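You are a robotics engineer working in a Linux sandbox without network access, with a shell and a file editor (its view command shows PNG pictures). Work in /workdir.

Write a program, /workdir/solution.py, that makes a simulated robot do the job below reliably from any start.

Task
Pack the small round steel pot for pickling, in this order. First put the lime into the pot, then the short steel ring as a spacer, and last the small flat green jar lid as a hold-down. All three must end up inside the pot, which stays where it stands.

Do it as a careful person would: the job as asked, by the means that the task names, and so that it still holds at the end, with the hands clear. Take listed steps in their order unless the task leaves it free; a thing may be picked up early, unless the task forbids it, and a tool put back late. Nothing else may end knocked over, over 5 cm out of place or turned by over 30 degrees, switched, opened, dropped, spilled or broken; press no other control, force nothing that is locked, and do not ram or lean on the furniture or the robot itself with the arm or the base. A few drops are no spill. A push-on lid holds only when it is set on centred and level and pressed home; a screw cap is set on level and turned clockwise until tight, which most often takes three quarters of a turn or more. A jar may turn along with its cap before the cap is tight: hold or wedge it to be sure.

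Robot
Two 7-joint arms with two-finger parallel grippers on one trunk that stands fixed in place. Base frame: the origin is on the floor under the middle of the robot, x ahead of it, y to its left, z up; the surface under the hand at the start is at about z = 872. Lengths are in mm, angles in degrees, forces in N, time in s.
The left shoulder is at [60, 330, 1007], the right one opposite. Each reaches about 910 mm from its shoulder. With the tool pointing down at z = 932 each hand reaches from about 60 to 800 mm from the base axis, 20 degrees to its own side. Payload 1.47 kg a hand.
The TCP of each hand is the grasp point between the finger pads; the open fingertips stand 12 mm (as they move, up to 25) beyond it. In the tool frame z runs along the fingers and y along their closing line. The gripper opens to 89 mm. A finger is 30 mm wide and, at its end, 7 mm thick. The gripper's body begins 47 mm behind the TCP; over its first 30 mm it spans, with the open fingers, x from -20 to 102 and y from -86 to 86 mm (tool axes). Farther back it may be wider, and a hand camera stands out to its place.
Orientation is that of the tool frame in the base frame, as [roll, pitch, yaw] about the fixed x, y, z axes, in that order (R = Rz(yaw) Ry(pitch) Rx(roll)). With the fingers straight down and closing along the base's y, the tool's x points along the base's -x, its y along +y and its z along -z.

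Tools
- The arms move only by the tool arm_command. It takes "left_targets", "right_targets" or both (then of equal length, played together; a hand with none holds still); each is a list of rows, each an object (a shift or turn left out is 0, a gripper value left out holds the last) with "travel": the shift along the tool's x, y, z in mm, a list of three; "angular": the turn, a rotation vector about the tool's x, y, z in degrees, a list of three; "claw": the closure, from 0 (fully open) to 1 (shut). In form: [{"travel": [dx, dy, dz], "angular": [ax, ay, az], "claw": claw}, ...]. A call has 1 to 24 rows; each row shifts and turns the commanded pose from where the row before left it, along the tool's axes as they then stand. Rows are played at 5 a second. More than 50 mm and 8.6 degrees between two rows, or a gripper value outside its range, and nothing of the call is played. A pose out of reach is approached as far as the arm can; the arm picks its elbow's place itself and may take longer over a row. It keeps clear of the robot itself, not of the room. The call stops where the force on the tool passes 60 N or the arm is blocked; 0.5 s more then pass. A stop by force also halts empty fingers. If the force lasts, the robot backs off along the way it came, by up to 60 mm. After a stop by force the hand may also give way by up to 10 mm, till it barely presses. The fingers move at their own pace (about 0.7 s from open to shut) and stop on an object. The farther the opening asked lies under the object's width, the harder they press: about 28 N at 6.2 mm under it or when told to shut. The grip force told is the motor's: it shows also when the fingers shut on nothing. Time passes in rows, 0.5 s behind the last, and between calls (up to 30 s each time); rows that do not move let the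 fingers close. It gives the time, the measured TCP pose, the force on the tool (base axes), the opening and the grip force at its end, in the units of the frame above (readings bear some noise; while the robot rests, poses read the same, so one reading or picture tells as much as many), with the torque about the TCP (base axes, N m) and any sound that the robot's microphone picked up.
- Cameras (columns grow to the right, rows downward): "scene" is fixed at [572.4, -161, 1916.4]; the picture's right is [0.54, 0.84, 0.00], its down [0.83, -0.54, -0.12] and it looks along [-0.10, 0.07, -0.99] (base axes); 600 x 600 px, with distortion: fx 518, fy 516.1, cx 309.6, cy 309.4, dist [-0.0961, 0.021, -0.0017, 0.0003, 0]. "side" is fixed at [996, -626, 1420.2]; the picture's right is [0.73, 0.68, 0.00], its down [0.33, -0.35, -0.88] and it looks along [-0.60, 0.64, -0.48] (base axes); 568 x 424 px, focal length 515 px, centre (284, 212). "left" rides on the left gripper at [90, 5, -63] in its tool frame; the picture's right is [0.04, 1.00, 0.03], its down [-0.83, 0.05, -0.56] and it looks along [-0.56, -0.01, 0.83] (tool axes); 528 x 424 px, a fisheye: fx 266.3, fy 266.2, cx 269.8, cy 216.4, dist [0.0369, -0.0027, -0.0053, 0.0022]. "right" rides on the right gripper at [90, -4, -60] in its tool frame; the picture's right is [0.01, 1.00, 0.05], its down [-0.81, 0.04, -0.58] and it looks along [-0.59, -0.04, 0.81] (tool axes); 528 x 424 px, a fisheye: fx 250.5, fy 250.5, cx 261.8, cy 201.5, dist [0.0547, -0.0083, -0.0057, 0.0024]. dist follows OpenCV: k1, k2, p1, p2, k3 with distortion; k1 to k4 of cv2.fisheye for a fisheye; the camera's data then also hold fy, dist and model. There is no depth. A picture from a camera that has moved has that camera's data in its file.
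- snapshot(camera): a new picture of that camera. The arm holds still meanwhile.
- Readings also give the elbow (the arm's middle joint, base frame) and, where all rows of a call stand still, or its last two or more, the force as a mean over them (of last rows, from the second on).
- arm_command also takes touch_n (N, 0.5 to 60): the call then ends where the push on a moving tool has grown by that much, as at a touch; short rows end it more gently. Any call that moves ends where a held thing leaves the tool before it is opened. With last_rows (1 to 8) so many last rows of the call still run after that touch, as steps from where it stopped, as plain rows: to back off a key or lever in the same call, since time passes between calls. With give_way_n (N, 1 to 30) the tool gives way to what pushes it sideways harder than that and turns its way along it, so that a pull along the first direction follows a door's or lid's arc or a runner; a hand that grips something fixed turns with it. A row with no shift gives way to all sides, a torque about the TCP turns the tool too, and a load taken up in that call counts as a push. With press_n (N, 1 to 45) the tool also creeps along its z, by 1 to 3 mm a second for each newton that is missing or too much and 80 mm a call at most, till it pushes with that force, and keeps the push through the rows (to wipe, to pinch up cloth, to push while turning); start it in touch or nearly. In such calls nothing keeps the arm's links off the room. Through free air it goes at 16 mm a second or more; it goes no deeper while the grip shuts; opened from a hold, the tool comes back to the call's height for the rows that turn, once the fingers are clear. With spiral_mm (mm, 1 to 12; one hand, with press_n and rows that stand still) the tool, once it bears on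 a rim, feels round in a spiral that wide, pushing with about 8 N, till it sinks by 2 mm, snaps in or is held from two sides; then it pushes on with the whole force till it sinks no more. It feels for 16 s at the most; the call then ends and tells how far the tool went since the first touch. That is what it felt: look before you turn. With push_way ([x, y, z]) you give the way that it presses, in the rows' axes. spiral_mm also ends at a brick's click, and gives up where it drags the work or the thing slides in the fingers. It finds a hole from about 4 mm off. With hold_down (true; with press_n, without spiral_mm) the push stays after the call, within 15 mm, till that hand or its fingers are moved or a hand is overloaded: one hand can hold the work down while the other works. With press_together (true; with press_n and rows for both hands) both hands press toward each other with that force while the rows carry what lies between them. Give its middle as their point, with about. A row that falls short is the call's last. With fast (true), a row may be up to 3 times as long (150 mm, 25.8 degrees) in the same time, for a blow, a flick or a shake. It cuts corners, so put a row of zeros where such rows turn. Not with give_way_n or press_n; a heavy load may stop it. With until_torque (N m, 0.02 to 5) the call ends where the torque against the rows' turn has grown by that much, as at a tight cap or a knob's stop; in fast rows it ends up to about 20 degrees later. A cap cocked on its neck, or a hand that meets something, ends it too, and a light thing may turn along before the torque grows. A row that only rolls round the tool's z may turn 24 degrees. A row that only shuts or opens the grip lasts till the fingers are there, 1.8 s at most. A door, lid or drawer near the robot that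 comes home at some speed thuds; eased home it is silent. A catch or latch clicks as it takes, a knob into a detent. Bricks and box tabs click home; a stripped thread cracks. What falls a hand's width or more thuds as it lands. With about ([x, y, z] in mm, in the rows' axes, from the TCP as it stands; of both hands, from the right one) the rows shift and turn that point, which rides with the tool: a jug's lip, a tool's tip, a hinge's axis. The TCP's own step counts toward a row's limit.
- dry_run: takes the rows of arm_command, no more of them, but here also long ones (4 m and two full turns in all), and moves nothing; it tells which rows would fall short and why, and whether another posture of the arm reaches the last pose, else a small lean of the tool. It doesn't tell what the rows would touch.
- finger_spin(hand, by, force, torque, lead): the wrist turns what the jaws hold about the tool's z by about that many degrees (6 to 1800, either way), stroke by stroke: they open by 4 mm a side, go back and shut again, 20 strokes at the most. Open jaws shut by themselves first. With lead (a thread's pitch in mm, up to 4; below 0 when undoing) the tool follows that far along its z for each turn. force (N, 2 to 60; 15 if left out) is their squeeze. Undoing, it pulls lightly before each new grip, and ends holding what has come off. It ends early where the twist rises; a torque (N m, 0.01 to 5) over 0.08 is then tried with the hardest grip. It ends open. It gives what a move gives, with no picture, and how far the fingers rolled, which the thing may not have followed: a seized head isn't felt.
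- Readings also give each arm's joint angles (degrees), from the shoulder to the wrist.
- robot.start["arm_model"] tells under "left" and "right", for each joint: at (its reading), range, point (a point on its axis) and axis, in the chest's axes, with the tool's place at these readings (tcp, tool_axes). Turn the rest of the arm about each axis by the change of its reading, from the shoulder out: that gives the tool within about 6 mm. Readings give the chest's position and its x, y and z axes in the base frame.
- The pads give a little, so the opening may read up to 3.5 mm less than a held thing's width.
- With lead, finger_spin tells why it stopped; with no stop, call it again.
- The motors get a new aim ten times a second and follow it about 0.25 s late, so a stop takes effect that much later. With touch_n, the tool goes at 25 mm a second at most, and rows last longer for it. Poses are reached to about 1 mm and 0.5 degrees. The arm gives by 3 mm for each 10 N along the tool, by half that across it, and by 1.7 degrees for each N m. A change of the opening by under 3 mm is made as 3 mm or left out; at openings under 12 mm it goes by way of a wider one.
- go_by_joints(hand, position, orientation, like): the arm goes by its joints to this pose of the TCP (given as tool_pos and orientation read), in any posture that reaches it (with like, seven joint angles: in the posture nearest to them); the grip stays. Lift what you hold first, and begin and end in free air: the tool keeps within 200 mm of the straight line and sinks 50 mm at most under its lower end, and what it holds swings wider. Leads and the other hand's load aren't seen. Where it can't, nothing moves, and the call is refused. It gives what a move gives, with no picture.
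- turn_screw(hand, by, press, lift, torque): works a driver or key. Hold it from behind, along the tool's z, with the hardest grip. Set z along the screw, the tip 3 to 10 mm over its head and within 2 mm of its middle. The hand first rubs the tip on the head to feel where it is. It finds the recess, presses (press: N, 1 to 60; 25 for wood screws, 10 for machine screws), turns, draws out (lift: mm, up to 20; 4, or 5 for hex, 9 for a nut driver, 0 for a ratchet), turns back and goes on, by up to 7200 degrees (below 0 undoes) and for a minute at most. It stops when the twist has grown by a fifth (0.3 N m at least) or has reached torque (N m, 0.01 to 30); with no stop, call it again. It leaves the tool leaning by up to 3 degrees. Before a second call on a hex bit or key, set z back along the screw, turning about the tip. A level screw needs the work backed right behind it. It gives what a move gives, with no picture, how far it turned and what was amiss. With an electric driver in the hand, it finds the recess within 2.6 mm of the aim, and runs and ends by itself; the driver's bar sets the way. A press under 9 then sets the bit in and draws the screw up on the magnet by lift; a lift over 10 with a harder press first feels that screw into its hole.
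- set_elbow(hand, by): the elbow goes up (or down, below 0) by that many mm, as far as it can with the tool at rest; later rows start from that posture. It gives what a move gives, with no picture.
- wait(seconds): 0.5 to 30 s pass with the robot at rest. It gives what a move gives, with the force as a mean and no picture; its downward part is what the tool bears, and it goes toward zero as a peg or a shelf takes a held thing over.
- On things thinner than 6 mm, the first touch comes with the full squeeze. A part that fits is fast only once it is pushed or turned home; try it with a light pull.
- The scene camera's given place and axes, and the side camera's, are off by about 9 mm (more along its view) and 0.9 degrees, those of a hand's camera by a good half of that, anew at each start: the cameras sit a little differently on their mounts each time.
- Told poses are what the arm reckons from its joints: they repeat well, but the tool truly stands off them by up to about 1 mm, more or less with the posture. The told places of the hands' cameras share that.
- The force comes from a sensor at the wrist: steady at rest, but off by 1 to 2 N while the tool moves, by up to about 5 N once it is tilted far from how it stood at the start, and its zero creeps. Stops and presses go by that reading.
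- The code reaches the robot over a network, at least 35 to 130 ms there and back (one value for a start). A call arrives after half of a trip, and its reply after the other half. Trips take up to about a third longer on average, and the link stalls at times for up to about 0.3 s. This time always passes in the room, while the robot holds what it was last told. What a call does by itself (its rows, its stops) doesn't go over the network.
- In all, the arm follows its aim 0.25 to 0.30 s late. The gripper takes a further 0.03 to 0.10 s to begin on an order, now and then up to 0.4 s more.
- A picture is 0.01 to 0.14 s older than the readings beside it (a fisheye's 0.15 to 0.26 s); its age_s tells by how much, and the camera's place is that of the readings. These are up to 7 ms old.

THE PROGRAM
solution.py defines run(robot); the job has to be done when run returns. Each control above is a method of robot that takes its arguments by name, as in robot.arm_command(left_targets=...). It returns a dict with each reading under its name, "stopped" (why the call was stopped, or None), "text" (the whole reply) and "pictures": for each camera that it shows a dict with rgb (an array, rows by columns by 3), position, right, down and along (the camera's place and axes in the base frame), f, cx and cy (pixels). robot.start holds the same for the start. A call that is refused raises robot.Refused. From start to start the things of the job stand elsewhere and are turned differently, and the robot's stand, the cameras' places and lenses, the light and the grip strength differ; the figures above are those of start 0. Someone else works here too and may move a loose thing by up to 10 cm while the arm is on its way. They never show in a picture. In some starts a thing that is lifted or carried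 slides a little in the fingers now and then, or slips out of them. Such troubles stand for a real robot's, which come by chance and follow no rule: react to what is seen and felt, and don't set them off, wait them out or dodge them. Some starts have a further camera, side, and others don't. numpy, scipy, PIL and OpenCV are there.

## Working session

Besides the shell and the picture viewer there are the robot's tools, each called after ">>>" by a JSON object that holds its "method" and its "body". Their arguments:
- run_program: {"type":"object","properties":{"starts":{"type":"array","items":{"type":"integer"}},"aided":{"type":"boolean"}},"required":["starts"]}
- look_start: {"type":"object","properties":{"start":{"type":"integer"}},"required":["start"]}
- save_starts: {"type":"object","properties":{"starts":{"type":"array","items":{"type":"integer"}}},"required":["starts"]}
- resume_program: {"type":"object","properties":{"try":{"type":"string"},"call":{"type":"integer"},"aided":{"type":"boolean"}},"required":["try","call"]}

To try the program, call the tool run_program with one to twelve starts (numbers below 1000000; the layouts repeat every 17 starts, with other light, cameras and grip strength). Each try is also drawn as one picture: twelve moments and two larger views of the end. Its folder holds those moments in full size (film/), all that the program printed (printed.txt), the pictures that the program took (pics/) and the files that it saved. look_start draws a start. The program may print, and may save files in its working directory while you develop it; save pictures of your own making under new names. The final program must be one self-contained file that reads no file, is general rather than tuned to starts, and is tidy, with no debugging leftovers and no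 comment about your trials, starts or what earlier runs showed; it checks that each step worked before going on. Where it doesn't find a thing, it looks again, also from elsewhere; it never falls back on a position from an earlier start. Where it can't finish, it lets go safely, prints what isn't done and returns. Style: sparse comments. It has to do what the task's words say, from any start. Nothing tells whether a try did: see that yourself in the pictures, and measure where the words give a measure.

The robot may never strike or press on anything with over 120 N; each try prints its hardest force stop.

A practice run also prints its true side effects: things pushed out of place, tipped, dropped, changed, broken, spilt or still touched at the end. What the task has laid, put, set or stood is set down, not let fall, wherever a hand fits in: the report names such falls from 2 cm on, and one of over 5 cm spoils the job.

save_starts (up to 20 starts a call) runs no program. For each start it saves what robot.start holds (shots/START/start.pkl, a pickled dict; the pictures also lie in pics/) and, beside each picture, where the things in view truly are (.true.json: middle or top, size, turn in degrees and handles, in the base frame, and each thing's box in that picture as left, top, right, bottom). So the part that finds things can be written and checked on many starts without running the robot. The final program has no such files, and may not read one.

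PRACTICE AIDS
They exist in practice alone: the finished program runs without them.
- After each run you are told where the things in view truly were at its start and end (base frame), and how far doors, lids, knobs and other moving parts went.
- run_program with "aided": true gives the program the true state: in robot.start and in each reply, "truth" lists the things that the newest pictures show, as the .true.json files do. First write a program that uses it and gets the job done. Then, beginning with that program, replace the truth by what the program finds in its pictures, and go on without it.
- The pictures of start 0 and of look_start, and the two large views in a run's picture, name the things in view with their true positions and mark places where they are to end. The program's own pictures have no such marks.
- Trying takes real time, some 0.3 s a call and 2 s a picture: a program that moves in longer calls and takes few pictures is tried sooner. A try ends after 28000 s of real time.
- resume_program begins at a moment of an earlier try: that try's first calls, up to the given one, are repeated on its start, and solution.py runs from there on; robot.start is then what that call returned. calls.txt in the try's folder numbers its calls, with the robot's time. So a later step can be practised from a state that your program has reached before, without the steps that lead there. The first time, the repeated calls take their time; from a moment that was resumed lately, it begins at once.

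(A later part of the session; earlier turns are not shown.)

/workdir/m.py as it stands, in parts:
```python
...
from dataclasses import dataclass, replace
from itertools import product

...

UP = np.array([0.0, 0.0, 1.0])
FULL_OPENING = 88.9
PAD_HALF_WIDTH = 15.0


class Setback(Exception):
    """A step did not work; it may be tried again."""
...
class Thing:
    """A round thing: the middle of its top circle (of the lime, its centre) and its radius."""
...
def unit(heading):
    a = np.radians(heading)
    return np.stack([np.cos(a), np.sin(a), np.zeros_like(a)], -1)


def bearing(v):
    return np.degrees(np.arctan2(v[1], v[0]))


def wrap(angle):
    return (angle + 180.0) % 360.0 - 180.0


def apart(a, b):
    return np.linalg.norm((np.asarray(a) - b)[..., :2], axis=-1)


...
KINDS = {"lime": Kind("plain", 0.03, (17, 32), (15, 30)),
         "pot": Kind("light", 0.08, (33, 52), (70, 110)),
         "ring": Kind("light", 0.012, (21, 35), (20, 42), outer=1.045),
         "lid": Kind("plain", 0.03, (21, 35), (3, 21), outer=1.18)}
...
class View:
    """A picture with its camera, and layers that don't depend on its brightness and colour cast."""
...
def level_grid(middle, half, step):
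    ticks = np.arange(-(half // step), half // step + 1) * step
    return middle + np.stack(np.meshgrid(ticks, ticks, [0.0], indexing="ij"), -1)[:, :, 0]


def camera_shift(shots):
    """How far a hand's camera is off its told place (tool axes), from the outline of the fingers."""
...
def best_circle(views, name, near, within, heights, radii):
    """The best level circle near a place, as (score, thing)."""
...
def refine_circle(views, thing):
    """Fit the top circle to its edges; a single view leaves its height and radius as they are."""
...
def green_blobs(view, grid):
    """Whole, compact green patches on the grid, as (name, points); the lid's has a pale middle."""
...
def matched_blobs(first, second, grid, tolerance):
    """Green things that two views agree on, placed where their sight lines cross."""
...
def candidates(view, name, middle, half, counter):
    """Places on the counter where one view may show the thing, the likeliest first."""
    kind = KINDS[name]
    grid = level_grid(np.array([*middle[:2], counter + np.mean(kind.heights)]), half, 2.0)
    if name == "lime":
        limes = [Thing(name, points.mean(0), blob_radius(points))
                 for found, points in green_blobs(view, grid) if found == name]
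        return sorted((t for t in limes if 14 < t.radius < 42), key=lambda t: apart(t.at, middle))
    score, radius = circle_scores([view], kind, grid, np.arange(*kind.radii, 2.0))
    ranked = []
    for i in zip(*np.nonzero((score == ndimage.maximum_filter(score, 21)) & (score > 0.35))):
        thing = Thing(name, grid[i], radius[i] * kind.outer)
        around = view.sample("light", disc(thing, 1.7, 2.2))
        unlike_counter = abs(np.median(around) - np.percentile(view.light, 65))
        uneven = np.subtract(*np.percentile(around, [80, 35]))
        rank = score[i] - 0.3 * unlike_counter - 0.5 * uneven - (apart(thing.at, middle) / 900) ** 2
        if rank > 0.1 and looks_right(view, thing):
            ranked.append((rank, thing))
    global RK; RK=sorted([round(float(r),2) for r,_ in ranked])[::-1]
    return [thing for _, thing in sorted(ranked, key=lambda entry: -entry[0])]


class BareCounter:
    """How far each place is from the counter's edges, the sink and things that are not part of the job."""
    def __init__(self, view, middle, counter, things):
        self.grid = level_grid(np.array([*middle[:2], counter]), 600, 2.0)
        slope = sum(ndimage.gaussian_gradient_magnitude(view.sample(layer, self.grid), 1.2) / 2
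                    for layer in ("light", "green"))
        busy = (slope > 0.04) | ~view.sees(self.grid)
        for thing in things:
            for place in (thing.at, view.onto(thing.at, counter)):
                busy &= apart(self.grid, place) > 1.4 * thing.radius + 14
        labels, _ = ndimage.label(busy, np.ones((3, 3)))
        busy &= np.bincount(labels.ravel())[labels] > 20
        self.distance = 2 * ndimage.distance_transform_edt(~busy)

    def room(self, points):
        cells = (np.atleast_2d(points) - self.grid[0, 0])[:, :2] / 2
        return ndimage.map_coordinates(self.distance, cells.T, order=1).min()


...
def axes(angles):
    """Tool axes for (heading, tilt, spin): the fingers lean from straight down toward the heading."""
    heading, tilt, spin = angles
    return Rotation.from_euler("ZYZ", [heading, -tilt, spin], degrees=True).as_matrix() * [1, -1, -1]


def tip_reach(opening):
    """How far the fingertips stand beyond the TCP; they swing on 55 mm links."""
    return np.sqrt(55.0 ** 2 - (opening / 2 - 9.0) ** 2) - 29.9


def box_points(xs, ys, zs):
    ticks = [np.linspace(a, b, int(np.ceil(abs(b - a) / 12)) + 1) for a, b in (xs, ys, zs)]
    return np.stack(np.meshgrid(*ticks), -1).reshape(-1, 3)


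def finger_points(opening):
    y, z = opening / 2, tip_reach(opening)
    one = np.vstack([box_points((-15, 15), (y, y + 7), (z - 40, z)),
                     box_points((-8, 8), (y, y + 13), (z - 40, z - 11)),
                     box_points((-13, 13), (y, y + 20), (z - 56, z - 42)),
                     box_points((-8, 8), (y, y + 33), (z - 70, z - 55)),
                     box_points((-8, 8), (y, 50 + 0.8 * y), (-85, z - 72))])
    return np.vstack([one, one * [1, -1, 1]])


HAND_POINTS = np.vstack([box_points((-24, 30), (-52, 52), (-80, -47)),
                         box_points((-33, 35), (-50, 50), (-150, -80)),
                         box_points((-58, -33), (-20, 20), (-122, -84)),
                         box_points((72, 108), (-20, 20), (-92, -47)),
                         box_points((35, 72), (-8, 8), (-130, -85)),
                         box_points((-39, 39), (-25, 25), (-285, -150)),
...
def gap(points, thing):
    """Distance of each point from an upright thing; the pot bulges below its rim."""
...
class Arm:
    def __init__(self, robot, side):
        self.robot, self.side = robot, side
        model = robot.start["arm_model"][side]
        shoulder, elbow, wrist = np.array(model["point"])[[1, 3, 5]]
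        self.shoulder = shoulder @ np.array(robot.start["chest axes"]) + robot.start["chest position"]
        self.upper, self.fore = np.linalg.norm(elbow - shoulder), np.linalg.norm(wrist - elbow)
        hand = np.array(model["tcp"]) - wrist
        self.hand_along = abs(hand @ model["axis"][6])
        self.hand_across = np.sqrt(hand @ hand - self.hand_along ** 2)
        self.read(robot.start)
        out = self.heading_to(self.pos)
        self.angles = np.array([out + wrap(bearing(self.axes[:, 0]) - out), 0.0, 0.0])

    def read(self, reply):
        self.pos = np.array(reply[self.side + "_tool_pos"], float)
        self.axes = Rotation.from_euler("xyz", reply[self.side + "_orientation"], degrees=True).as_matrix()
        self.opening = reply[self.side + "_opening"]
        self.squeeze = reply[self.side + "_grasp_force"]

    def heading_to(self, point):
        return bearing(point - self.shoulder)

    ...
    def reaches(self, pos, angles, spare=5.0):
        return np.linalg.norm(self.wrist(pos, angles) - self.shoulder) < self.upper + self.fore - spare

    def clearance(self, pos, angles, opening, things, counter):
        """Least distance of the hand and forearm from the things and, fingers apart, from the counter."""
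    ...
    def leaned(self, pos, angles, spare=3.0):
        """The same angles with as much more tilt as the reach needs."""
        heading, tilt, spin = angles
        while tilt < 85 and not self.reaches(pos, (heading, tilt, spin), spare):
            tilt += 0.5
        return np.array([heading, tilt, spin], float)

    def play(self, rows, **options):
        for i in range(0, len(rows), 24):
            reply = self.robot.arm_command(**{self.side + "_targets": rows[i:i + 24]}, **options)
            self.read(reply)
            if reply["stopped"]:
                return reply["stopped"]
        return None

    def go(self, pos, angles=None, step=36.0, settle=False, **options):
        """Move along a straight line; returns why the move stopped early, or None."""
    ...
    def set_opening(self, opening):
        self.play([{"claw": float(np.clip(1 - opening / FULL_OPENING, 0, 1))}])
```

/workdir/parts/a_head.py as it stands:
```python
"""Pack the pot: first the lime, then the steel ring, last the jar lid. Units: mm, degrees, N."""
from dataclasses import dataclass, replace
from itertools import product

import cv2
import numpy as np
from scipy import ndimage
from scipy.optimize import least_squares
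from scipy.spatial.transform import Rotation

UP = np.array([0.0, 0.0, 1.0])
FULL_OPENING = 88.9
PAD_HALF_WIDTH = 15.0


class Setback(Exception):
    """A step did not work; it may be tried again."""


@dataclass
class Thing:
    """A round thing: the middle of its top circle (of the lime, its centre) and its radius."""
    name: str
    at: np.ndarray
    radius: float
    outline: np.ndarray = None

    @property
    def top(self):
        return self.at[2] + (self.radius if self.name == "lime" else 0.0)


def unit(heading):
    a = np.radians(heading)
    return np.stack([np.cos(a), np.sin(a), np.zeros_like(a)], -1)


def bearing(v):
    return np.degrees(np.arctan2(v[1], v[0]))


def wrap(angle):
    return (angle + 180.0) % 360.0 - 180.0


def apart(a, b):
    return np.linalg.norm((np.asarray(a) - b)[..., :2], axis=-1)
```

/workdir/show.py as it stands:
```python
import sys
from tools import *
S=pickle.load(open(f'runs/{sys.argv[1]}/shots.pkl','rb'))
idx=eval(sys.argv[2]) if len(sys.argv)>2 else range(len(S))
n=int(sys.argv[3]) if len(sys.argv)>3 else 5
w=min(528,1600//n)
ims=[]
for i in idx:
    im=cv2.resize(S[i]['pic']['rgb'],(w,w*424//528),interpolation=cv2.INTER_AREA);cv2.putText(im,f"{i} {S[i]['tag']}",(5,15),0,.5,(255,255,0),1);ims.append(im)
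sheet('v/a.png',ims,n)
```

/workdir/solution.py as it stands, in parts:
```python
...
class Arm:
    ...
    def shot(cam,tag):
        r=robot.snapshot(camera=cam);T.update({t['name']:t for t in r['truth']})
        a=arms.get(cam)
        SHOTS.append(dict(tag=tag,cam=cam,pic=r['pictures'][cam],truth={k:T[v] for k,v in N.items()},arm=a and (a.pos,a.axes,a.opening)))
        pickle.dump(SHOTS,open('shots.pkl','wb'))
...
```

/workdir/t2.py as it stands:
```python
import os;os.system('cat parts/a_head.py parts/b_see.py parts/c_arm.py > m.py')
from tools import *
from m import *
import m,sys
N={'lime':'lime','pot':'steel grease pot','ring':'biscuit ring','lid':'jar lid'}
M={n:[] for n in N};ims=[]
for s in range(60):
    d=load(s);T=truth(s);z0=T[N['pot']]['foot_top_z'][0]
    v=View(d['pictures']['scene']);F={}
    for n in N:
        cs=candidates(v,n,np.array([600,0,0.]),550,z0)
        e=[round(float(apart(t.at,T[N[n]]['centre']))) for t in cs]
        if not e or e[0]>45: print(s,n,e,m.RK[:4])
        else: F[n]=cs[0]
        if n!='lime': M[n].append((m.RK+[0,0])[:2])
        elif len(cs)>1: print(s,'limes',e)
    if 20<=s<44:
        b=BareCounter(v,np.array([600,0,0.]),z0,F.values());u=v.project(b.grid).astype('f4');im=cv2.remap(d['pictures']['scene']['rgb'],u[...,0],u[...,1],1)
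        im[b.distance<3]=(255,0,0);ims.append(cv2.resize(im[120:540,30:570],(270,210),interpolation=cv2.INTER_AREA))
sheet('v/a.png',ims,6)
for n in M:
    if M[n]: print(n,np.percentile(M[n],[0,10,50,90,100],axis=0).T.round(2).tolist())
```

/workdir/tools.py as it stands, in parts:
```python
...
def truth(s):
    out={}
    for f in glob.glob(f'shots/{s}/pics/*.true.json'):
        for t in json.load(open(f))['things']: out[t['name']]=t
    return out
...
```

```bash
cd /workdir && python3 - <<'E'
import re
p='parts/a_head.py';s=open(p).read()
s=s.replace("PAD_HALF_WIDTH = 15.0\n","")
s=s.replace('UP = np.array([0.0, 0.0, 1.0])\n','ORDER = ("lime", "ring", "lid")\nUP = np.array([0.0, 0.0, 1.0])\n')
open(p,'w').write(s)
p='parts/b_see.py';s=open(p).read()
s=s.replace("    global RK; RK=sorted([round(float(r),2) for r,_ in ranked])[::-1]\n","")
s=s.replace("(slope > 0.04)","(slope > 0.032)")
s=s.replace("return ndimage.map_coordinates(self.distance, cells.T, order=1).min()","return ndimage.map_coordinates(self.distance, cells.T, order=1)")
open(p,'w').write(s.rstrip('\n')+'\n\n\n')
p='parts/c_arm.py';s=open(p).read()
s=s.replace('''def box_points(xs, ys, zs):
    ticks = [np.linspace(a, b, int(np.ceil(abs(b - a) / 12)) + 1) for a, b in (xs, ys, zs)]''','''def box_points(xs, ys, zs, step=12):
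    ticks = [np.linspace(a, b, int(np.ceil(abs(b - a) / step)) + 1) for a, b in (xs, ys, zs)]''')
s=s.replace('''def finger_points(opening):
    y, z = opening / 2, tip_reach(opening)
    one = np.vstack([box_points((-15, 15), (y, y + 7), (z - 40, z)),
                     box_points((-8, 8), (y, y + 13), (z - 40, z - 11)),''','''def finger_points(opening, step=12):
    y, z = opening / 2, tip_reach(opening)
    one = np.vstack([box_points((-15, 15), (y, y + 7), (z - 40, z), step),
                     box_points((-8, 8), (y, y + 13), (z - 40, z - 11), step),''')
s=s.replace('''        self.angles = np.array([out + wrap(bearing(self.axes[:, 0]) - out), 0.0, 0.0])
''','''        self.angles = np.array([out + wrap(bearing(self.axes[:, 0]) - out), 0.0, 0.0])
        self.asked = self.opening
        self.camera_shift = None
''')
s=s.replace('''        self.play([{"claw": float(np.clip(1 - opening / FULL_OPENING, 0, 1))}])
''','''        self.asked = float(np.clip(opening, 0, FULL_OPENING))
        self.play([{"claw": 1 - self.asked / FULL_OPENING}])

    def pinch(self, least):
        """Shut in the smallest steps, so as not to crush; False if nothing is met down to `least`."""
        while self.squeeze < 7:
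            if self.asked < least:
                return False
            self.set_opening(self.asked - 3.05)
        return True

    def holds(self):
        return self.squeeze > 2 and self.opening > 2.5

    def follow(self, places, **options):
        steps = np.diff(np.vstack([self.pos, places]), axis=0) @ self.axes
        return self.play([{"travel": step.tolist()} for step in steps], **options)

    def lowest_point(self):
        points = self.pos + finger_points(self.opening) @ self.axes.T
        return points[points[:, 2].argmin()]
''')
open(p,'w').write(s.rstrip('\n')+'\n\n\n')
E
cat > parts/d_plan.py <<'E'
# ---------------------------------------------------------------- planning

@dataclass
class Grasp:
    """The lime is taken round its middle, the ring by the wall on one side, the lid by its edge."""
    arm: Arm
    thing: Thing
    angles: tuple
    side: int
    merit: float = 0.0

    @property
    def opening(self):
        across = 2 * self.thing.radius
        return min({"lime": across + 28, "ring": 26, "lid": across + 17}[self.thing.name], FULL_OPENING)

    def pos(self, counter):
        thing, turn = self.thing, axes(self.angles)
        if thing.name == "lime":
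            return thing.at - 0.2 * thing.radius * UP - turn @ [0, 0, tip_reach(1.8 * thing.radius) - 4]
        bite, width, level = (16, 8, thing.top - 16) if thing.name == "ring" else (3, 2 * thing.radius, counter + 1)
        tilt = np.radians(self.angles[1] + 0.01)
        behind = (min(bite / np.tan(tilt), 30 * np.cos(tilt)) - bite * np.tan(tilt)) / 2
        pad_corner = [*thing.at[:2], level] - behind * unit(self.angles[0])
        return pad_corner - turn @ [-15, self.side * (thing.radius - 3), tip_reach(width)]


def spare_width(lime, heading):
    """How much wider the lime is across this heading than where it is narrowest."""
    widths = np.ptp(lime.outline @ unit(heading + 90 + np.arange(0, 180, 5.0)).T, axis=0)
    return widths[0] - widths.min()


def best_grasp(arm, thing, pot, others, counter, turns=range(-80, 81, 10)):
    """The clearest, most upright grasp, or None. Ring and lid keep its tilt all the way, to stay level."""
    out, best = arm.heading_to(thing.at), None
    least = 0 if thing.name == "lime" else arm.leaned(pot.at + 40 * UP, (arm.heading_to(pot.at), 0, 0), 8)[1]
    for turn, side in product(turns, (1, -1) if thing.name == "ring" else (0,)):
        grasps = (Grasp(arm, thing, (out + turn, tilt, 0), side) for tilt in np.arange(least, 63, 2.0))
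        in_reach = (grasp for grasp in grasps if arm.reaches(grasp.pos(counter), grasp.angles, 7))
        for grasp in islice(in_reach, 0, 9, 4):
            clear = arm.clearance(grasp.pos(counter), grasp.angles, grasp.opening, others, counter)
            grasp.merit = min(clear, 22) - 0.3 * grasp.angles[1] - 0.03 * abs(turn)
            if thing.outline is not None:
                grasp.merit -= 2 * spare_width(thing, out + turn)
            if clear > 7 and (best is None or grasp.merit > best.merit):
                best = grasp
    return best


def best_slide(arm, lid, pot, others, counter, bare):
    """Where shut fingers can press on the lid and draw it to a better place: (pos, angles, shift) or None."""
    out = arm.heading_to(lid.at)
    shifts = []
    for length, heading in product(range(40, 191, 25), range(0, 360, 15)):
        track = np.linspace(lid.at, lid.at + length * unit(heading), 9)[1:]
        if bare.room(track).min() > lid.radius + 10 and all(gap(track, t).min() > lid.radius for t in others):
            grasp = best_grasp(arm, replace(lid, at=track[-1]), pot, others, counter, (-30, 0, 30))
            if grasp:
                shifts.append((grasp.merit - 0.05 * length, track[-1] - lid.at))
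    presses = []
    for turn, spin, aside in product(range(-60, 61, 10), range(-90, 91, 30), (-0.65, 0, 0.65)):
        for tilt in range(16, 72, 2):
            angles = (out + turn, tilt, spin)
            tips = finger_points(0) @ axes(angles).T
            pos = lid.at + aside * lid.radius * unit(out + 90) - tips[tips[:, 2] < tips[:, 2].min() + 0.1].mean(0)
            if arm.reaches(pos, angles, 4):
                cost = 0.1 * tilt + 0.03 * abs(spin) + 4 * abs(aside)
                presses.append((min(arm.clearance(pos, angles, 0, others, counter), 22) - cost, cost, pos, angles))
                break
    best, most = None, -np.inf
    for (_, cost, pos, angles), (worth, shift) in product(nlargest(8, presses, itemgetter(0)),
                                                          nlargest(25, shifts, itemgetter(0))):
        clear = min(arm.clearance(pos + share * shift, angles, 0, others, counter) for share in np.linspace(0, 1, 7))
        merit = 2 * min(clear, 22) - cost + worth
        if clear > 4 and merit > most and arm.reaches(pos + shift, angles, 4):
            best, most = (pos, angles, shift), merit
    return best


def way_into(pot, arm, angles, opening, load):
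    """TCP places down into the pot for as far as the hand and its load (points about the TCP) fit its mouth."""
    points = np.vstack([np.vstack([finger_points(opening, 4), HAND_POINTS]) @ axes(angles).T, load])
    centred = pot.at - [*load[:, :2].mean(0), points[:, 2].min() - 12]
    asides = level_grid(np.zeros(3), 16, 1.0).reshape(-1, 3)
    way = []
    for depth in np.arange(0, 1.9 * pot.radius, 1.75):
        pos = centred - depth * UP
        inside = pos + points[pos[2] + points[:, 2] < pot.top + 1.5]
        room = 0.93 * pot.radius - apart(asides[:, None] + inside, pot.at).max(1, initial=0)
        i = (np.minimum(room, 4) - 0.1 * np.linalg.norm(asides, axis=1)).argmax()
        if room[i] < 0:
            break
        way.append(pos + asides[i])
    return np.array(way)


E
cat > parts/e_job.py <<'E'
# ---------------------------------------------------------------- the job

class Packer:
    def __init__(self, robot):
        self.robot = robot
        self.arms = [Arm(robot, side) for side in ("left", "right")]
        self.middle = np.array([600.0, 0.0, 0.0])
        self.counter = min(arm.pos[2] for arm in self.arms) - 320  # a first guess, soon measured
        self.counter_known = False
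        self.things = {}
        self.packed = []
        self.scene_shift = None
        self.bare = None
        self.pot_seen_by, self.pot_views = None, []
        self.held = None

    # -------- moving

    def safe_height(self):
        return self.things["pot"].top + 70 if "pot" in self.things else self.counter + 170

    def move(self, arm, pos, angles=None, **options):
        stopped = arm.go(pos, angles, **options)
        if stopped or np.linalg.norm(arm.pos - pos) > 8:
            raise Setback(stopped or f"the {arm.side} arm fell short")

    def rise(self, arm, step=36.0):
        if arm.pos[2] < self.safe_height() - 8:
            self.move(arm, np.array([*arm.pos[:2], self.safe_height()]), step=step)

    def park(self, arm):
        side = np.sign(arm.shoulder[1])
        pos = np.array([300, 420 * side, self.counter + 380])
        if apart(arm.pos, pos) > 20:
            self.rise(arm)
            self.move(arm, pos, (30 * side, 0, 0))

    def travel(self, arm, pos, angles):
        for other in self.arms:
            if other is not arm:
                self.park(other)
        step = 24.0 if self.held else 36.0
        self.rise(arm, step)
        if pos[2] < self.safe_height() - 8:
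            self.move(arm, np.array([*pos[:2], self.safe_height()]), angles, step=step)
        self.move(arm, pos, angles, step=step, settle=True)

    def nearest_arm(self, *places):
        return min(self.arms, key=lambda arm: max(apart(place, arm.shoulder) for place in places))

    # -------- finding

    def look(self, camera):
        return View(self.robot.snapshot(camera=camera)["pictures"][camera])

    def look_by_hand(self, arm):
        view = self.look(arm.side)
        if arm.camera_shift is not None:
            view.position += arm.axes @ arm.camera_shift
        return view

    def look_at(self, arm, place, distance, aside):
        for tilt in range(28, 81, 2):
            angles = (arm.heading_to(place), tilt, 0)
            pos = place - axes(angles) @ [90 - 0.57 * distance, aside, 0.82 * distance - 62]
            if arm.reaches(pos, angles, 15):
                break
        self.travel(arm, pos, angles)
        return self.look_by_hand(arm)

    def in_reach(self, view, name):
        return [thing for thing in candidates(view, name, self.middle, 550, self.counter)
                if apart(thing.at, self.nearest_arm(thing.at).shoulder) < 1000
                and (name == "pot" or "pot" not in self.things or apart(thing.at, self.things["pot"].at) > 55)]

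    def survey(self):
        """With the arms out of the way, note roughly where the loose things stand now."""
        for arm in self.arms:
            self.park(arm)
        view = self.look("scene")
        if self.scene_shift is None and self.pot_views:
            pot = self.things["pot"]
            score, seen = best_circle([view], "pot", pot.at, 60, [pot.top], [pot.radius])
            self.scene_shift = pot.at - seen.at if score > 0.35 else None
        if self.scene_shift is not None:
            view.position += self.scene_shift
        for name in ("pot", *ORDER):
            if name not in self.packed and not (name == "pot" and self.pot_views):
                for thing in self.in_reach(view, name)[:1]:
                    self.things[name] = thing
        self.bare = BareCounter(view, self.middle, self.counter, self.things.values())
        return view

    def overviews(self):
        yield self.survey()
        if "side" in self.robot.start["pictures"]:
            yield self.look("side")
        for offset in ([0, 150, 0], [150, -150, 0], [-100, -150, 0]):
            place = self.middle + offset + self.counter * UP
            yield self.look_at(self.nearest_arm(place), place, 400, 0)

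    def leads(self, name):
        """Where a thing may be: where it was last seen, then what one camera after another suggests."""
        if name in self.things:
            yield self.things[name].at
        for view in self.overviews():
            yield from (thing.at for thing in self.in_reach(view, name)[:2])

    def inspect(self, name, near, arm):
        """Measure a thing from two sides with a hand's camera; None if it isn't there."""
        if arm.asked < 88:
            arm.set_opening(FULL_OPENING)
        distance = (180 if name == "pot" else 265) if self.counter_known else 350
        shots = [(self.look_at(arm, near, distance, aside * distance), arm.pos, arm.axes, arm.opening)
                 for aside in (-0.24, 0.24)]
        views, kind = [shot[0] for shot in shots], KINDS[name]
        if name == "lime":
            limes = [t for t in matched_blobs(*views, level_grid(near, 170, 1.0), 8) if t.name == name]
            return min(limes, key=lambda t: apart(t.at, near), default=None)
        shift = camera_shift(shots) if name == "pot" and arm.camera_shift is None else None
        if shift is not None:
            for view, _, turn, _ in shots:
                view.position += turn @ shift
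        low, high = kind.heights
        margin = 3 if self.pot_views else 15
        heights = self.counter + np.arange(low - margin, high + margin, 3)
        score, thing = best_circle(views, name, near, 60, heights, np.arange(*kind.radii))
        if score < 0.7:
            return None
        if shift is not None:
            arm.camera_shift = shift
        if name == "pot":
            self.pot_seen_by, self.pot_views = arm, views
        return refine_circle(views, thing)

    def locate(self, name, arm=None):
        for near in self.leads(name):
            looker = arm if arm and apart(near, arm.shoulder) < 950 else self.nearest_arm(near)
            thing = self.inspect(name, near, looker)
            if thing:
                self.things[name] = thing
                if name == "lime" and not self.packed:
                    self.counter, self.counter_known = thing.at[2] - 1.05 * thing.radius, True
                return thing
        raise Setback(f"the {name} was not found")

    def others(self, name):
        return [thing for thing in self.things.values() if thing.name != name]

    # -------- handling

    def drift(self, arm, thing):
        """From just above a thing, how far it is off the place where it was measured."""
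        view = self.look_by_hand(arm)
        if thing.name == "lime":
            blobs = green_blobs(view, level_grid(thing.at, 60, 1.0))
            if any(apart(points.mean(0), thing.at) < 8 for _, points in blobs):
                return np.zeros(3)
        else:
            radius = thing.radius / KINDS[thing.name].outer
            score, seen = best_circle([view], thing.name, thing.at, 40, [thing.top], [radius])
            if score > 0.35 and apart(seen.at, thing.at) < 6:
                return refine_circle([view], seen).at - thing.at
        raise Setback(f"the {thing.name} is no longer where it was seen")

    def touch_down(self, arm, pos, level):
        """Lower the hand through pos until the fingers touch, as they should near the level."""
        touched = arm.go(pos + 7 * UP, step=5, touch_n=3.5) or arm.go(pos - 12 * UP, step=1.5, touch_n=2.5)
        found = arm.lowest_point()[2]
        if not touched or abs(found - level) > 7:
            raise Setback("the fingers did not touch down where expected")
        return found

    def slide(self, arm, lid):
        plan = best_slide(arm, lid, self.things["pot"], self.others("lid"), self.counter, self.bare)
        if plan is None:
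            raise Setback("the lid can be neither gripped nor slid")
        pos, angles, shift = plan
        self.travel(arm, pos + 45 * UP, angles)
        pos = pos + self.drift(arm, lid)
        arm.set_opening(0)
        self.touch_down(arm, pos, lid.top)
        self.move(arm, arm.pos + shift, step=7, press_n=3, push_way=(arm.axes.T @ -UP).tolist())
        self.move(arm, arm.pos + 30 * UP, step=10)
        self.things["lid"] = replace(lid, at=lid.at + shift)

    def pick(self, grasp):
        """Grip and lift; returns the outline of the load in tool axes."""
        arm, thing = grasp.arm, grasp.thing
        pos = grasp.pos(self.counter)
        arm.set_opening(grasp.opening)
        self.travel(arm, pos + 45 * UP, grasp.angles)
        pos = pos + self.drift(arm, thing)
        if thing.name == "lid":
            pos[2] += self.touch_down(arm, pos, self.counter) - self.counter
            self.move(arm, pos)
        else:
            self.move(arm, pos, step=5, touch_n=3.5)
        if thing.name == "ring":
            arm.set_opening(0)
        else:
            arm.set_opening(2 * thing.radius + 5)
            arm.pinch(1.4 * thing.radius)
        if not arm.holds():
            raise Setback(f"the grip missed the {thing.name}")
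        self.held = grasp, arm.pos
        rim = thing.at + thing.radius * unit(np.arange(0, 360, 15.0))
        load = (rim + (self.counter - thing.at[2]) * UP - arm.pos) @ arm.axes
        self.move(arm, arm.pos + 40 * UP, step=6)
        self.check_hold()
        return load

    def check_hold(self):
        grasp = self.held[0]
        if grasp.arm.squeeze < 4:
            grasp.arm.pinch(1.4 * grasp.thing.radius)
        if not grasp.arm.holds():
            raise Setback(f"the {grasp.thing.name} slipped out")

    def confirm_pot(self, arm, angles):
        pot = self.things["pot"]
        self.travel(arm, pot.at + 70 * UP - (50 + 0.9 * angles[1]) * unit(angles[0]), angles)
        view = self.look_by_hand(arm)
        score, seen = best_circle([view], "pot", pot.at, 40, [pot.top], [pot.radius])
        if score < 0.5 or apart(seen.at, pot.at) > 15:
            raise Setback("the pot is no longer where it was seen")
        return pot if apart(seen.at, pot.at) < 3 else refine_circle([view], seen)

    def put_in(self, grasp, load):
        arm, name, pot = grasp.arm, grasp.thing.name, self.things["pot"]
        angles = (arm.heading_to(pot.at), grasp.angles[1], 0)
        if name == "lime":
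            angles = arm.leaned(pot.at + 40 * UP, (angles[0], 0, 0), 8)
            load = np.array([[0, 0, tip_reach(arm.opening) - 4]]) + [[0, 0, 0], -grasp.thing.radius * UP @ axes(angles)]
        pot = self.confirm_pot(arm, angles)
        self.check_hold()
        width = arm.opening
        needed, release = {"lime": (2.2, 3.5), "ring": (5, 7), "lid": (10, 10)}[name]
        way = way_into(pot, arm, angles, width + needed, load @ axes(angles).T)
        self.travel(arm, way[0], angles)
        touched = arm.follow(way[1:], touch_n=3)
        LOG(self, f"{name} in: width {width:.1f} squeeze {arm.squeeze} way {len(way)} short {arm.pos[2] - way[-1][2]:.1f} aside {(way[-1] - way[0])[:2]} tip {pot.top - arm.lowest_point()[2]:.1f} {touched and touched[:20]}", arm)
        self.check_hold()
        if touched:
            arm.go(arm.pos + 2.5 * UP)
        arm.set_opening(width + release)
        self.held = None
        if name == "lime":
            arm.pinch(width - 2)
        self.move(arm, np.array([*arm.pos[:2], way[0][2] + 5]), step=7)
        self.rise(arm)

    def attempt(self, name):
        self.survey()
        if not self.counter_known:
            self.locate("lime")
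            self.survey()
        if not self.pot_views:
            self.locate("pot")
            self.survey()
        thing, pot = self.things.get(name) or self.locate(name), self.things["pot"]
        grasps = [best_grasp(arm, thing, pot, self.others(name), self.counter, (-60, -30, 0, 30, 60))
                  for arm in self.arms]
        grasp = max(filter(None, grasps), key=lambda g: g.merit, default=None)
        arm = grasp.arm if grasp else self.nearest_arm(thing.at, pot.at)
        if self.pot_seen_by is not arm:
            pot = self.locate("pot", arm)
        grasp = best_grasp(arm, self.locate(name, arm), pot, self.others(name), self.counter)
        if grasp is None and name == "lid":
            self.slide(arm, self.things[name])
            grasp = best_grasp(arm, self.locate(name, arm), pot, self.others(name), self.counter)
        if grasp is None:
            raise Setback(f"there is no room to grip the {name}")
        LOG(self, f"{name} {arm.side} turn {grasp.angles[0] - arm.heading_to(grasp.thing.at):.0f} tilt {grasp.angles[1]} merit {grasp.merit:.0f}")
        self.put_in(grasp, self.pick(grasp))
        self.locate("pot", arm)
        self.packed.append(name)
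        del self.things[name]

    def recover(self):
        """Set down what is still held, and free the hands."""
        self.pot_seen_by = None
        if self.held and self.held[0].arm.holds():
            grasp, pos = self.held
            self.travel(grasp.arm, pos + 25 * UP, grasp.angles)
            grasp.arm.go(pos, step=2, touch_n=3)
            grasp.arm.set_opening(grasp.opening)
        self.held = None
        for arm in self.arms:
            self.rise(arm, 12)


def run(robot):
    packer = Packer(robot)
    for name in ORDER:
        for _ in range(4):
            try:
                packer.attempt(name)
                break
            except (Setback, robot.Refused) as setback:
                print(f"{name}: {setback}")
                packer.recover()
        else:
            print("Not done")
            break
    for arm in packer.arms:
        packer.park(arm)
E
sed -i 's/^from itertools import product/from heapq import nlargest\nfrom itertools import islice, product\nfrom operator import itemgetter/' parts/a_head.py
cat > parts/x_log.py <<'E'


import pickle, sys
np.set_printoptions(precision=1, suppress=True)
SHOTS=[];TRUE={}
N={'lime':'lime','pot':'steel grease pot','ring':'biscuit ring','lid':'jar lid'}
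def _look(self,camera,tag=None):
    r=self.robot.snapshot(camera=camera);TRUE.update({t['name']:t for t in r.get('truth') or []})
    f=sys._getframe(1);names=[]
    while f: names.append(f.f_code.co_name+(' '+f.f_locals['name'] if f.f_code.co_name=='inspect' else ''));f=f.f_back
    tag=tag or next(n for n in names if not n.startswith(('look','<')))
    a={a.side:a for a in self.arms}.get(camera)
    SHOTS.append(dict(tag=f'{len(self.packed)} {tag}',cam=camera,pic=r['pictures'][camera],truth={k:TRUE.get(v) for k,v in N.items()},arm=a and (a.pos,a.axes,a.opening),shift=a and a.camera_shift,counter=self.counter,things={k:(t.at,t.radius) for k,t in self.things.items()}))
    return View(r['pictures'][camera])
Packer.look=_look
def LOG(self,text,arm=None):
    print(text)
    if arm: _look(self,arm.side,text[:8])
_run=run
def run(robot):
    try: _run(robot)
    finally: pickle.dump(SHOTS,open('shots.pkl','wb'))
E
cat > mk.sh <<'E'
cat parts/a_head.py parts/b_see.py parts/c_arm.py parts/d_plan.py parts/e_job.py > m.py
if [ "$1" = final ]; then grep -v '^ *LOG(' m.py > solution.py; else cat m.py parts/x_log.py > solution.py; fi
python3 -c "import solution"
E
sed -i 's/^import os;os.system.*$//' t.py t2.py; sh mk.sh
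cat > t5.py <<'E'
from tools import load,truth
from m import *
import time,sys
np.set_printoptions(precision=0,suppress=True)
N={'lime':'lime','pot':'steel grease pot','ring':'biscuit ring','lid':'jar lid'}
for s in range(17):
    class R: start=load(s)
    T=truth(s);z0=T[N['pot']]['foot_top_z'][0]
    def thing(n):
        t=T[N[n]];c=np.array(t['centre'])
        if n=='lime': return Thing(n,c+5*UP,t['size'][0]*.49)
        c[2]=t['foot_top_z'][1]
        return Thing(n,c,t['size'][1]*(.391 if n=='pot' else .5))
    th={n:thing(n) for n in N};arms=[Arm(R,x) for x in ('left','right')];o=f'{s} '
    bare=BareCounter(View(R.start['pictures']['scene']),np.array([600,0,0.]),z0,[replace(t,radius=t.radius+15) for t in th.values()])
    for n in ORDER:
        t=th.pop(n);t0=time.time()
        g=max(filter(None,[best_grasp(a,t,th['pot'],list(th.values()),z0) for a in arms]),key=lambda g:g.merit,default=None)
        if g: o+=f'| {n} {g.arm.side} {g.angles[0]-g.arm.heading_to(t.at):.0f} {g.angles[1]:.0f} c{g.arm.clearance(g.pos(z0),g.angles,g.opening,list(th.values()),z0):.0f} '
        else:
            for a in arms:
                p=best_slide(a,t,th['pot'],list(th.values()),z0,bare)
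                o+=f'| {n} slide {a.side} {p and (np.array(p[1]),p[2],round(a.clearance(p[0],p[1],0,list(th.values()),z0)))} '
        o+=f'{time.time()-t0:.1f}s '
    print(o)
E
python3 t5.py
```

```text
0 | lime left 0 0 c87 0.1s | ring right 0 18 c79 0.2s | lid right 0 16 c64 0.1s 
1 | lime left 0 0 c87 0.1s | ring right 0 3 c84 0.2s | lid slide left (array([-61.,  56.,  90.]), array([-36., 135.,   0.]), 14) | lid slide right (array([ 46.,  26., -60.]), array([ -36., -135.,    0.]), 22) 4.9s 
2 | lime left 0 22 c53 0.1s | ring left 0 0 c45 0.2s | lid left -20 54 c18 0.0s 
3 | lime left 0 0 c33 0.1s | ring right 0 0 c84 0.2s | lid right 0 18 c62 0.1s 
4 | lime left 0 0 c59 0.1s | ring right 0 0 c43 0.2s | lid right 0 0 c69 0.1s 
5 | lime left 0 0 c78 0.1s | ring left 0 0 c43 0.2s | lid right 0 18 c62 0.1s 
6 | lime right 0 0 c87 0.1s | ring left 0 0 c85 0.2s | lid right 0 4 c23 0.1s 
7 | lime right 0 0 c87 0.1s | ring right 0 0 c88 0.2s | lid right 10 54 c18 0.0s 
8 | lime right 0 0 c87 0.1s | ring left 0 0 c81 0.2s | lid left 0 30 c55 0.1s 
9 | lime right 0 0 c88 0.1s | ring right 0 34 c59 0.1s | lid right 0 52 c31 0.0s 
10 | lime left 0 0 c86 0.1s | ring left 0 0 c84 0.2s | lid left 0 12 c66 0.1s 
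11 | lime right 30 0 c25 0.1s | ring left 0 0 c84 0.2s | lid left 0 38 c49 0.1s 
12 | lime right 0 16 c25 0.1s | ring right -20 8 c82 0.2s | lid right 0 36 c31 0.1s 
13 | lime left 0 0 c87 0.1s | ring left 0 0 c85 0.2s | lid right 0 10 c54 0.1s 
14 | lime right 0 0 c60 0.1s | ring right 0 31 c28 0.1s | lid slide left None | lid slide right (array([-28.,  60.,  60.]), array([-134.,  134.,    0.]), 4) 4.8s 
15 | lime left 0 0 c87 0.1s | ring left 0 0 c81 0.2s | lid left 0 24 c59 0.1s 
16 | lime right 0 0 c88 0.1s | ring left 0 27 c42 0.2s | lid slide left None | lid slide right (array([40., 54., 30.]), array([ -83., -143.,    0.]), 23) 5.8s 
```

```bash
cd /workdir && python3 - <<'E'
p='parts/d_plan.py';s=open(p).read()
s=s.replace('''            grasp.merit = min(clear, 22) - 0.3 * grasp.angles[1] - 0.03 * abs(turn)
''','''            grasp.merit = min(clear, 22) - 0.3 * grasp.angles[1] - 0.03 * abs(turn) - apart(thing.at, arm.shoulder) / 200
''')
s=s.replace('''    for turn, spin, aside in product(range(-60, 61, 10), range(-90, 91, 30), (-0.65, 0, 0.65)):
        for tilt in range(16, 72, 2):
            angles = (out + turn, tilt, spin)
            tips = finger_points(0) @ axes(angles).T
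''','''    fingers = finger_points(0)
    least = arm.leaned(lid.at - 30 * unit(out), (out, 16, 0))[1]
    for turn, spin, aside in product(range(-60, 61, 5), range(-90, 91, 30), (-0.65, 0, 0.65)):
        for tilt in np.arange(least, 72):
            angles = (out + turn, tilt, spin)
            tips = fingers @ axes(angles).T
''')
open(p,'w').write(s)
E
sh mk.sh; sed -i 's/for s in range(17)/for s in eval(sys.argv[1])/' t5.py; python3 t5.py "(1,14,31,48,16)"
```

```text
1 | lime right 0 0 c69 0.1s | ring right 0 3 c84 0.2s | lid slide left (array([-56.,  56.,  60.]), array([-36., 135.,   0.]), 14) | lid slide right (array([ 71.,  42., -60.]), array([ -36., -135.,    0.]), 24) 4.5s 
14 | lime right 0 0 c60 0.1s | ring right 0 31 c28 0.1s | lid slide left None | lid slide right (array([-28.,  60.,  60.]), array([-134.,  134.,    0.]), 4) 2.7s 
31 | lime right 0 0 c60 0.1s | ring right 0 31 c28 0.1s | lid slide left None | lid slide right (array([-33.,  62.,   0.]), array([-134.,  134.,    0.]), 4) 2.7s 
48 | lime right 0 0 c60 0.1s | ring right 10 29 c22 0.1s | lid slide left None | lid slide right (array([-33.,  62.,   0.]), array([-134.,  134.,    0.]), 5) 2.5s 
16 | lime right 0 0 c88 0.1s | ring left 0 27 c42 0.2s | lid slide left (array([-39.,  63., -30.]), array([-82., 143.,   0.]), 9) | lid slide right (array([45., 56.,  0.]), array([ -83., -143.,    0.]), 25) 4.2s 
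```

>>> {"method": "run_program", "body": {"starts": [0,3,7,9], "aided": true}}

```text
start 0: the program ran to its end; ended at 204 s after 113 calls; force stops 0; side effects: none; picture: runs/014_start0/film.png
truly, at the start (base frame, mm): lime middle [365.0, -244.0, 892.0], turned -124.0 degrees; steel grease pot middle [614.0, -190.0, 914.0], turned -153.0 degrees; biscuit ring middle [698.0, 124.0, 887.0], turned 166.0 degrees; jar lid middle [782.0, -72.0, 878.0], turned 75.0 degrees; soap pump middle [431.0, 401.0, 1029.0], slid to -0.0 (shut 0.0, open 15.0)
truly, at the end (base frame, mm): lime middle [606.0, -203.0, 896.0], turned -116.0 degrees; steel grease pot middle [614.0, -190.0, 914.0], turned -153.0 degrees; biscuit ring middle [698.0, 124.0, 887.0], turned 166.0 degrees; jar lid middle [782.0, -72.0, 878.0], turned 75.0 degrees; soap pump middle [431.0, 401.0, 1029.0], slid to -0.0 (shut 0.0, open 15.0); hand soap dispenser middle [420.0, 404.0, 937.0], turned 92.0 degrees; waffle maker plug middle [353.0, 642.0, 953.0], turned 93.0 degrees; waffle maker cord middle [429.0, 622.0, 884.0]; waffle maker lid middle [616.0, 550.0, 959.0], turned to -0.0 degrees (shut 0.0, open 100.0)
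truly, parts that move: soap pump slides from 0 (shut) to 15 (open) mm: -0 at the start, -0 to -0 on the way, -0 at the end; waffle maker lid turns from 0 (shut) to 100 (open) degrees: -0 at the start, -0 to -0 on the way, -0 at the end; disposal button slides from 0 (shut) to 5 (open) mm: -0 at the start, -0 to -0 on the way, -0 at the end; salad spinner crank turns from 0 (shut) to 360 (open) degrees: 0 at the start, 0 to 0 on the way, 0 at the end; salad spinner basket turns from 0 (shut) to 360 (open) degrees: -0 at the start, -0 to -0 on the way, -0 at the end
lime right turn 30 tilt 0.0 merit 18
lime in: width 45.6 squeeze 14.8 way 25 short 1.6 aside [0. 0.] tip 8.3 None
ring left turn 0 tilt 18.5 merit 13
ring: the ring is no longer where it was seen
ring left turn 0 tilt 18.5 merit 13
ring: the ring is no longer where it was seen
ring left turn 0 tilt 18.5 merit 13
ring: the ring is no longer where it was seen
ring left turn 0 tilt 18.5 merit 13
ring: the ring is no longer where it was seen
Not done

start 3: the program ran to its end; ended at 222 s after 117 calls; force stops 0; side effects: none; picture: runs/014_start3/film.png
truly, at the start (base frame, mm): lime middle [580.0, 32.0, 881.0], turned -51.0 degrees; steel grease pot middle [608.0, -97.0, 903.0], turned 90.0 degrees; biscuit ring middle [478.0, 167.0, 876.0], turned -176.0 degrees; jar lid middle [780.0, -37.0, 867.0], turned 75.0 degrees; soap pump middle [427.0, 481.0, 1016.0], slid to -0.0 (shut 0.0, open 15.0); hand soap dispenser middle [419.0, 487.0, 925.0], turned 76.0 degrees
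truly, at the end (base frame, mm): lime middle [618.0, -107.0, 889.0], turned -149.0 degrees; steel grease pot middle [608.0, -97.0, 903.0], turned 90.0 degrees; biscuit ring middle [478.0, 167.0, 876.0], turned -176.0 degrees; jar lid middle [780.0, -37.0, 867.0], turned 75.0 degrees; soap pump middle [427.0, 481.0, 1016.0], slid to -0.0 (shut 0.0, open 15.0); hand soap dispenser middle [419.0, 487.0, 925.0], turned 76.0 degrees; waffle maker plug middle [376.0, 692.0, 941.0], turned 91.0 degrees
truly, parts that move: soap pump slides from 0 (shut) to 15 (open) mm: -0 at the start, -0 to -0 on the way, -0 at the end; disposal button slides from 0 (shut) to 5 (open) mm: -0 at the start, -0 to -0 on the way, -0 at the end; waffle maker lid turns from 0 (shut) to 100 (open) degrees: -0 at the start, -0 to -0 on the way, -0 at the end; cutlery cabinet upper drawer slides from 0 (shut) to 421 (open) mm: 56.6 at the start, 56.6 to 56.6 on the way, 56.6 at the end
lime left turn 70 tilt 0.0 merit 15
lime in: width 44.0 squeeze 12.4 way 24 short 0.4 aside [0. 0.] tip 9.0 None
ring right turn 0 tilt 0.0 merit 19
ring: the ring is no longer where it was seen
ring right turn 0 tilt 0.0 merit 19
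ring: the ring is no longer where it was seen
ring right turn 0 tilt 0.0 merit 19
ring: the ring is no longer where it was seen
ring right turn 0 tilt 0.0 merit 19
ring: the ring is no longer where it was seen
Not done

start 7: the program ran to its end; ended at 211 s after 114 calls; force stops 0; side effects: none; picture: runs/014_start7/film.png
truly, at the start (base frame, mm): lime middle [582.0, -302.0, 999.0], turned 93.0 degrees; steel grease pot middle [608.0, -67.0, 1024.0], turned -36.0 degrees; biscuit ring middle [481.0, 119.0, 993.0], turned 135.0 degrees; jar lid middle [924.0, -148.0, 983.0], turned 93.0 degrees; dishwasher start button middle [398.0, -258.0, 849.0], slid to -0.0 (shut 0.0, open 2.0); dishwasher program dial middle [409.0, 42.0, 856.0], turned to 0.0 degrees (shut 0.0, open 240.0)
truly, at the end (base frame, mm): lime middle [609.0, -60.0, 1004.0], turned -175.0 degrees; steel grease pot middle [608.0, -67.0, 1024.0], turned -36.0 degrees; biscuit ring middle [609.0, -69.0, 1022.0], turned 112.0 degrees; jar lid middle [605.0, -87.0, 1038.0], turned 95.0 degrees; soap pump middle [610.0, 406.0, 1155.0], slid to -0.0 (shut 0.0, open 17.0); hand soap dispenser middle [598.0, 405.0, 1050.0], turned 113.0 degrees
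truly, parts that move: dishwasher start button slides from 0 (shut) to 2 (open) mm: -0 at the start, -0 to -0 on the way, -0 at the end; dishwasher program dial turns from 0 (shut) to 240 (open) degrees: 0 at the start, 0 to 0 on the way, 0 at the end; soap pump slides from 0 (shut) to 17 (open) mm: -0 at the start, -0 to -0 on the way, -0 at the end; disposal button slides from 0 (shut) to 5 (open) mm: -0 at the start, -0 to -0 on the way, -0 at the end
lime right turn -70 tilt 0.0 merit 17
lime in: width 49.7 squeeze 13.8 way 44 short 2.5 aside [0. 0.] tip 37.8 None
ring right turn 0 tilt 0.0 merit 19
ring in: width 7.9 squeeze 27.8 way 39 short 12.2 aside [ 3. -8.] tip 27.0 stopped in row 11 (r
lid right turn 10 tilt 54.0 merit -2
lid in: width 68.8 squeeze 14.3 way 7 short -0.3 aside [0. 0.] tip -0.7 None

start 9: the program ran to its end; ended at 306 s after 160 calls; force stops 0; side effects: jar lid on the floor; jar lid was dropped, not set down; picture: runs/014_start9/film.png
truly, at the start (base frame, mm): lime middle [455.0, -315.0, 992.0], turned -138.0 degrees; steel grease pot middle [799.0, -66.0, 1016.0], turned 71.0 degrees; biscuit ring middle [685.0, -18.0, 985.0], turned 178.0 degrees; jar lid middle [936.0, -243.0, 975.0], turned 92.0 degrees; soap pump middle [632.0, 232.0, 1146.0], slid to -0.0 (shut 0.0, open 17.0); hand soap dispenser middle [620.0, 235.0, 1041.0], turned 97.0 degrees
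truly, at the end (base frame, mm): 
truly, parts that move: soap pump slides from 0 (shut) to 17 (open) mm: -0 at the start, -0 to -0 on the way, -0 at the end; dishwasher start button slides from 0 (shut) to 2 (open) mm: -0 at the start, -0 to -0 on the way, -0 at the end; dishwasher program dial turns from 0 (shut) to 240 (open) degrees: 0 at the start, 0 to 0 on the way, 0 at the end; disposal button slides from 0 (shut) to 5 (open) mm: -0 at the start, -0 to -0 on the way, -0 at the end; waffle maker lid turns from 0 (shut) to 100 (open) degrees: -0 at the start, -0 to -0 on the way, -0 at the end
lime right turn 40 tilt 0.0 merit 19
lime in: width 49.9 squeeze 11.1 way 35 short -1.4 aside [9. 3.] tip 33.1 None
ring right turn 0 tilt 33.5 merit 8
ring in: width 9.7 squeeze 23.1 way 33 short -1.2 aside [ 6. -8.] tip 30.6 None
lid right turn 0 tilt 51.5 merit 2
lid: stopped in row 3 (right hand): the held thing left the tool; the commanded pose is now the measured one
lid: the lid was not found
lid: the lid was not found
lid: the lid was not found
Not done
```

```bash
cd /workdir; python3 - <<'E'
import pickle
for r in (0,7,9):
    S=pickle.load(open(f'runs/014_start{r}/shots.pkl','rb'))
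    print(r,[(i,s['tag']) for i,s in enumerate(S)][:40])
E
python3 show.py 014_start9 "range(7,37)" 6; grep -n -i "left the tool" runs/014_start9/calls.txt | head; sed -n 95,125p runs/014_start9/calls.txt | cut -c1-220
```

```text
0 [(0, '0 survey'), (1, '0 inspect lime'), (2, '0 inspect lime'), (3, '0 survey'), (4, '0 inspect pot'), (5, '0 inspect pot'), (6, '0 survey'), (7, '0 inspect lime'), (8, '0 inspect lime'), (9, '0 drift'), (10, '0 confirm_pot'), (11, '0 lime in:'), (12, '0 inspect pot'), (13, '0 inspect pot'), (14, '1 survey'), (15, '1 inspect pot'), (16, '1 inspect pot'), (17, '1 inspect ring'), (18, '1 inspect ring'), (19, '1 drift'), (20, '1 survey'), (21, '1 inspect pot'), (22, '1 inspect pot'), (23, '1 inspect ring'), (24, '1 inspect ring'), (25, '1 drift'), (26, '1 survey'), (27, '1 inspect pot'), (28, '1 inspect pot'), (29, '1 inspect ring'), (30, '1 inspect ring'), (31, '1 drift'), (32, '1 survey'), (33, '1 inspect pot'), (34, '1 inspect pot'), (35, '1 inspect ring'), (36, '1 inspect ring'), (37, '1 drift')]
7 [(0, '0 survey'), (1, '0 inspect lime'), (2, '0 inspect lime'), (3, '0 survey'), (4, '0 inspect pot'), (5, '0 inspect pot'), (6, '0 survey'), (7, '0 inspect lime'), (8, '0 inspect lime'), (9, '0 drift'), (10, '0 confirm_pot'), (11, '0 lime in:'), (12, '0 inspect pot'), (13, '0 inspect pot'), (14, '1 survey'), (15, '1 inspect ring'), (16, '1 inspect ring'), (17, '1 drift'), (18, '1 confirm_pot'), (19, '1 ring in:'), (20, '1 inspect pot'), (21, '1 inspect pot'), (22, '2 survey'), (23, '2 inspect lid'), (24, '2 inspect lid'), (25, '2 drift'), (26, '2 confirm_pot'), (27, '2 lid in: '), (28, '2 inspect pot'), (29, '2 inspect pot')]
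9 [(0, '0 survey'), (1, '0 inspect lime'), (2, '0 inspect lime'), (3, '0 survey'), (4, '0 inspect pot'), (5, '0 inspect pot'), (6, '0 survey'), (7, '0 inspect lime'), (8, '0 inspect lime'), (9, '0 drift'), (10, '0 confirm_pot'), (11, '0 lime in:'), (12, '0 inspect pot'), (13, '0 inspect pot'), (14, '1 survey'), (15, '1 inspect ring'), (16, '1 inspect ring'), (17, '1 drift'), (18, '1 confirm_pot'), (19, '1 ring in:'), (20, '1 inspect pot'), (21, '1 inspect pot'), (22, '2 survey'), (23, '2 inspect lid'), (24, '2 inspect lid'), (25, '2 drift'), (26, '2 survey'), (27, '2 inspect pot'), (28, '2 inspect pot'), (29, '2 inspect lid'), (30, '2 inspect lid'), (31, '2 survey'), (32, '2 overviews'), (33, '2 overviews'), (34, '2 overviews'), (35, '2 overviews'), (36, '2 survey'), (37, '2 inspect pot'), (38, '2 inspect pot'), (39, '2 inspect lid')]
95 175.4 s arm_command
96 176.2 s arm_command
97 177.2 s arm_command
98 180.5 s arm_command
99 185.5 s arm_command
100 185.6 s snapshot
101 187.2 s arm_command
102 192.0 s arm_command
103 192.1 s snapshot
104 194.1 s arm_command
105 194.2 s snapshot
106 199.1 s arm_command
107 199.2 s snapshot
108 201.4 s arm_command
109 201.5 s snapshot
110 206.7 s arm_command
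111 206.8 s snapshot
112 207.4 s snapshot
113 211.5 s arm_command
114 211.6 s snapshot
115 215.2 s arm_command
116 219.7 s arm_command
117 219.7 s snapshot
118 222.6 s arm_command
119 222.7 s snapshot
120 226.5 s arm_command
121 226.6 s snapshot
122 231.8 s arm_command
123 231.8 s snapshot
124 233.9 s arm_command
125 234.0 s snapshot
```

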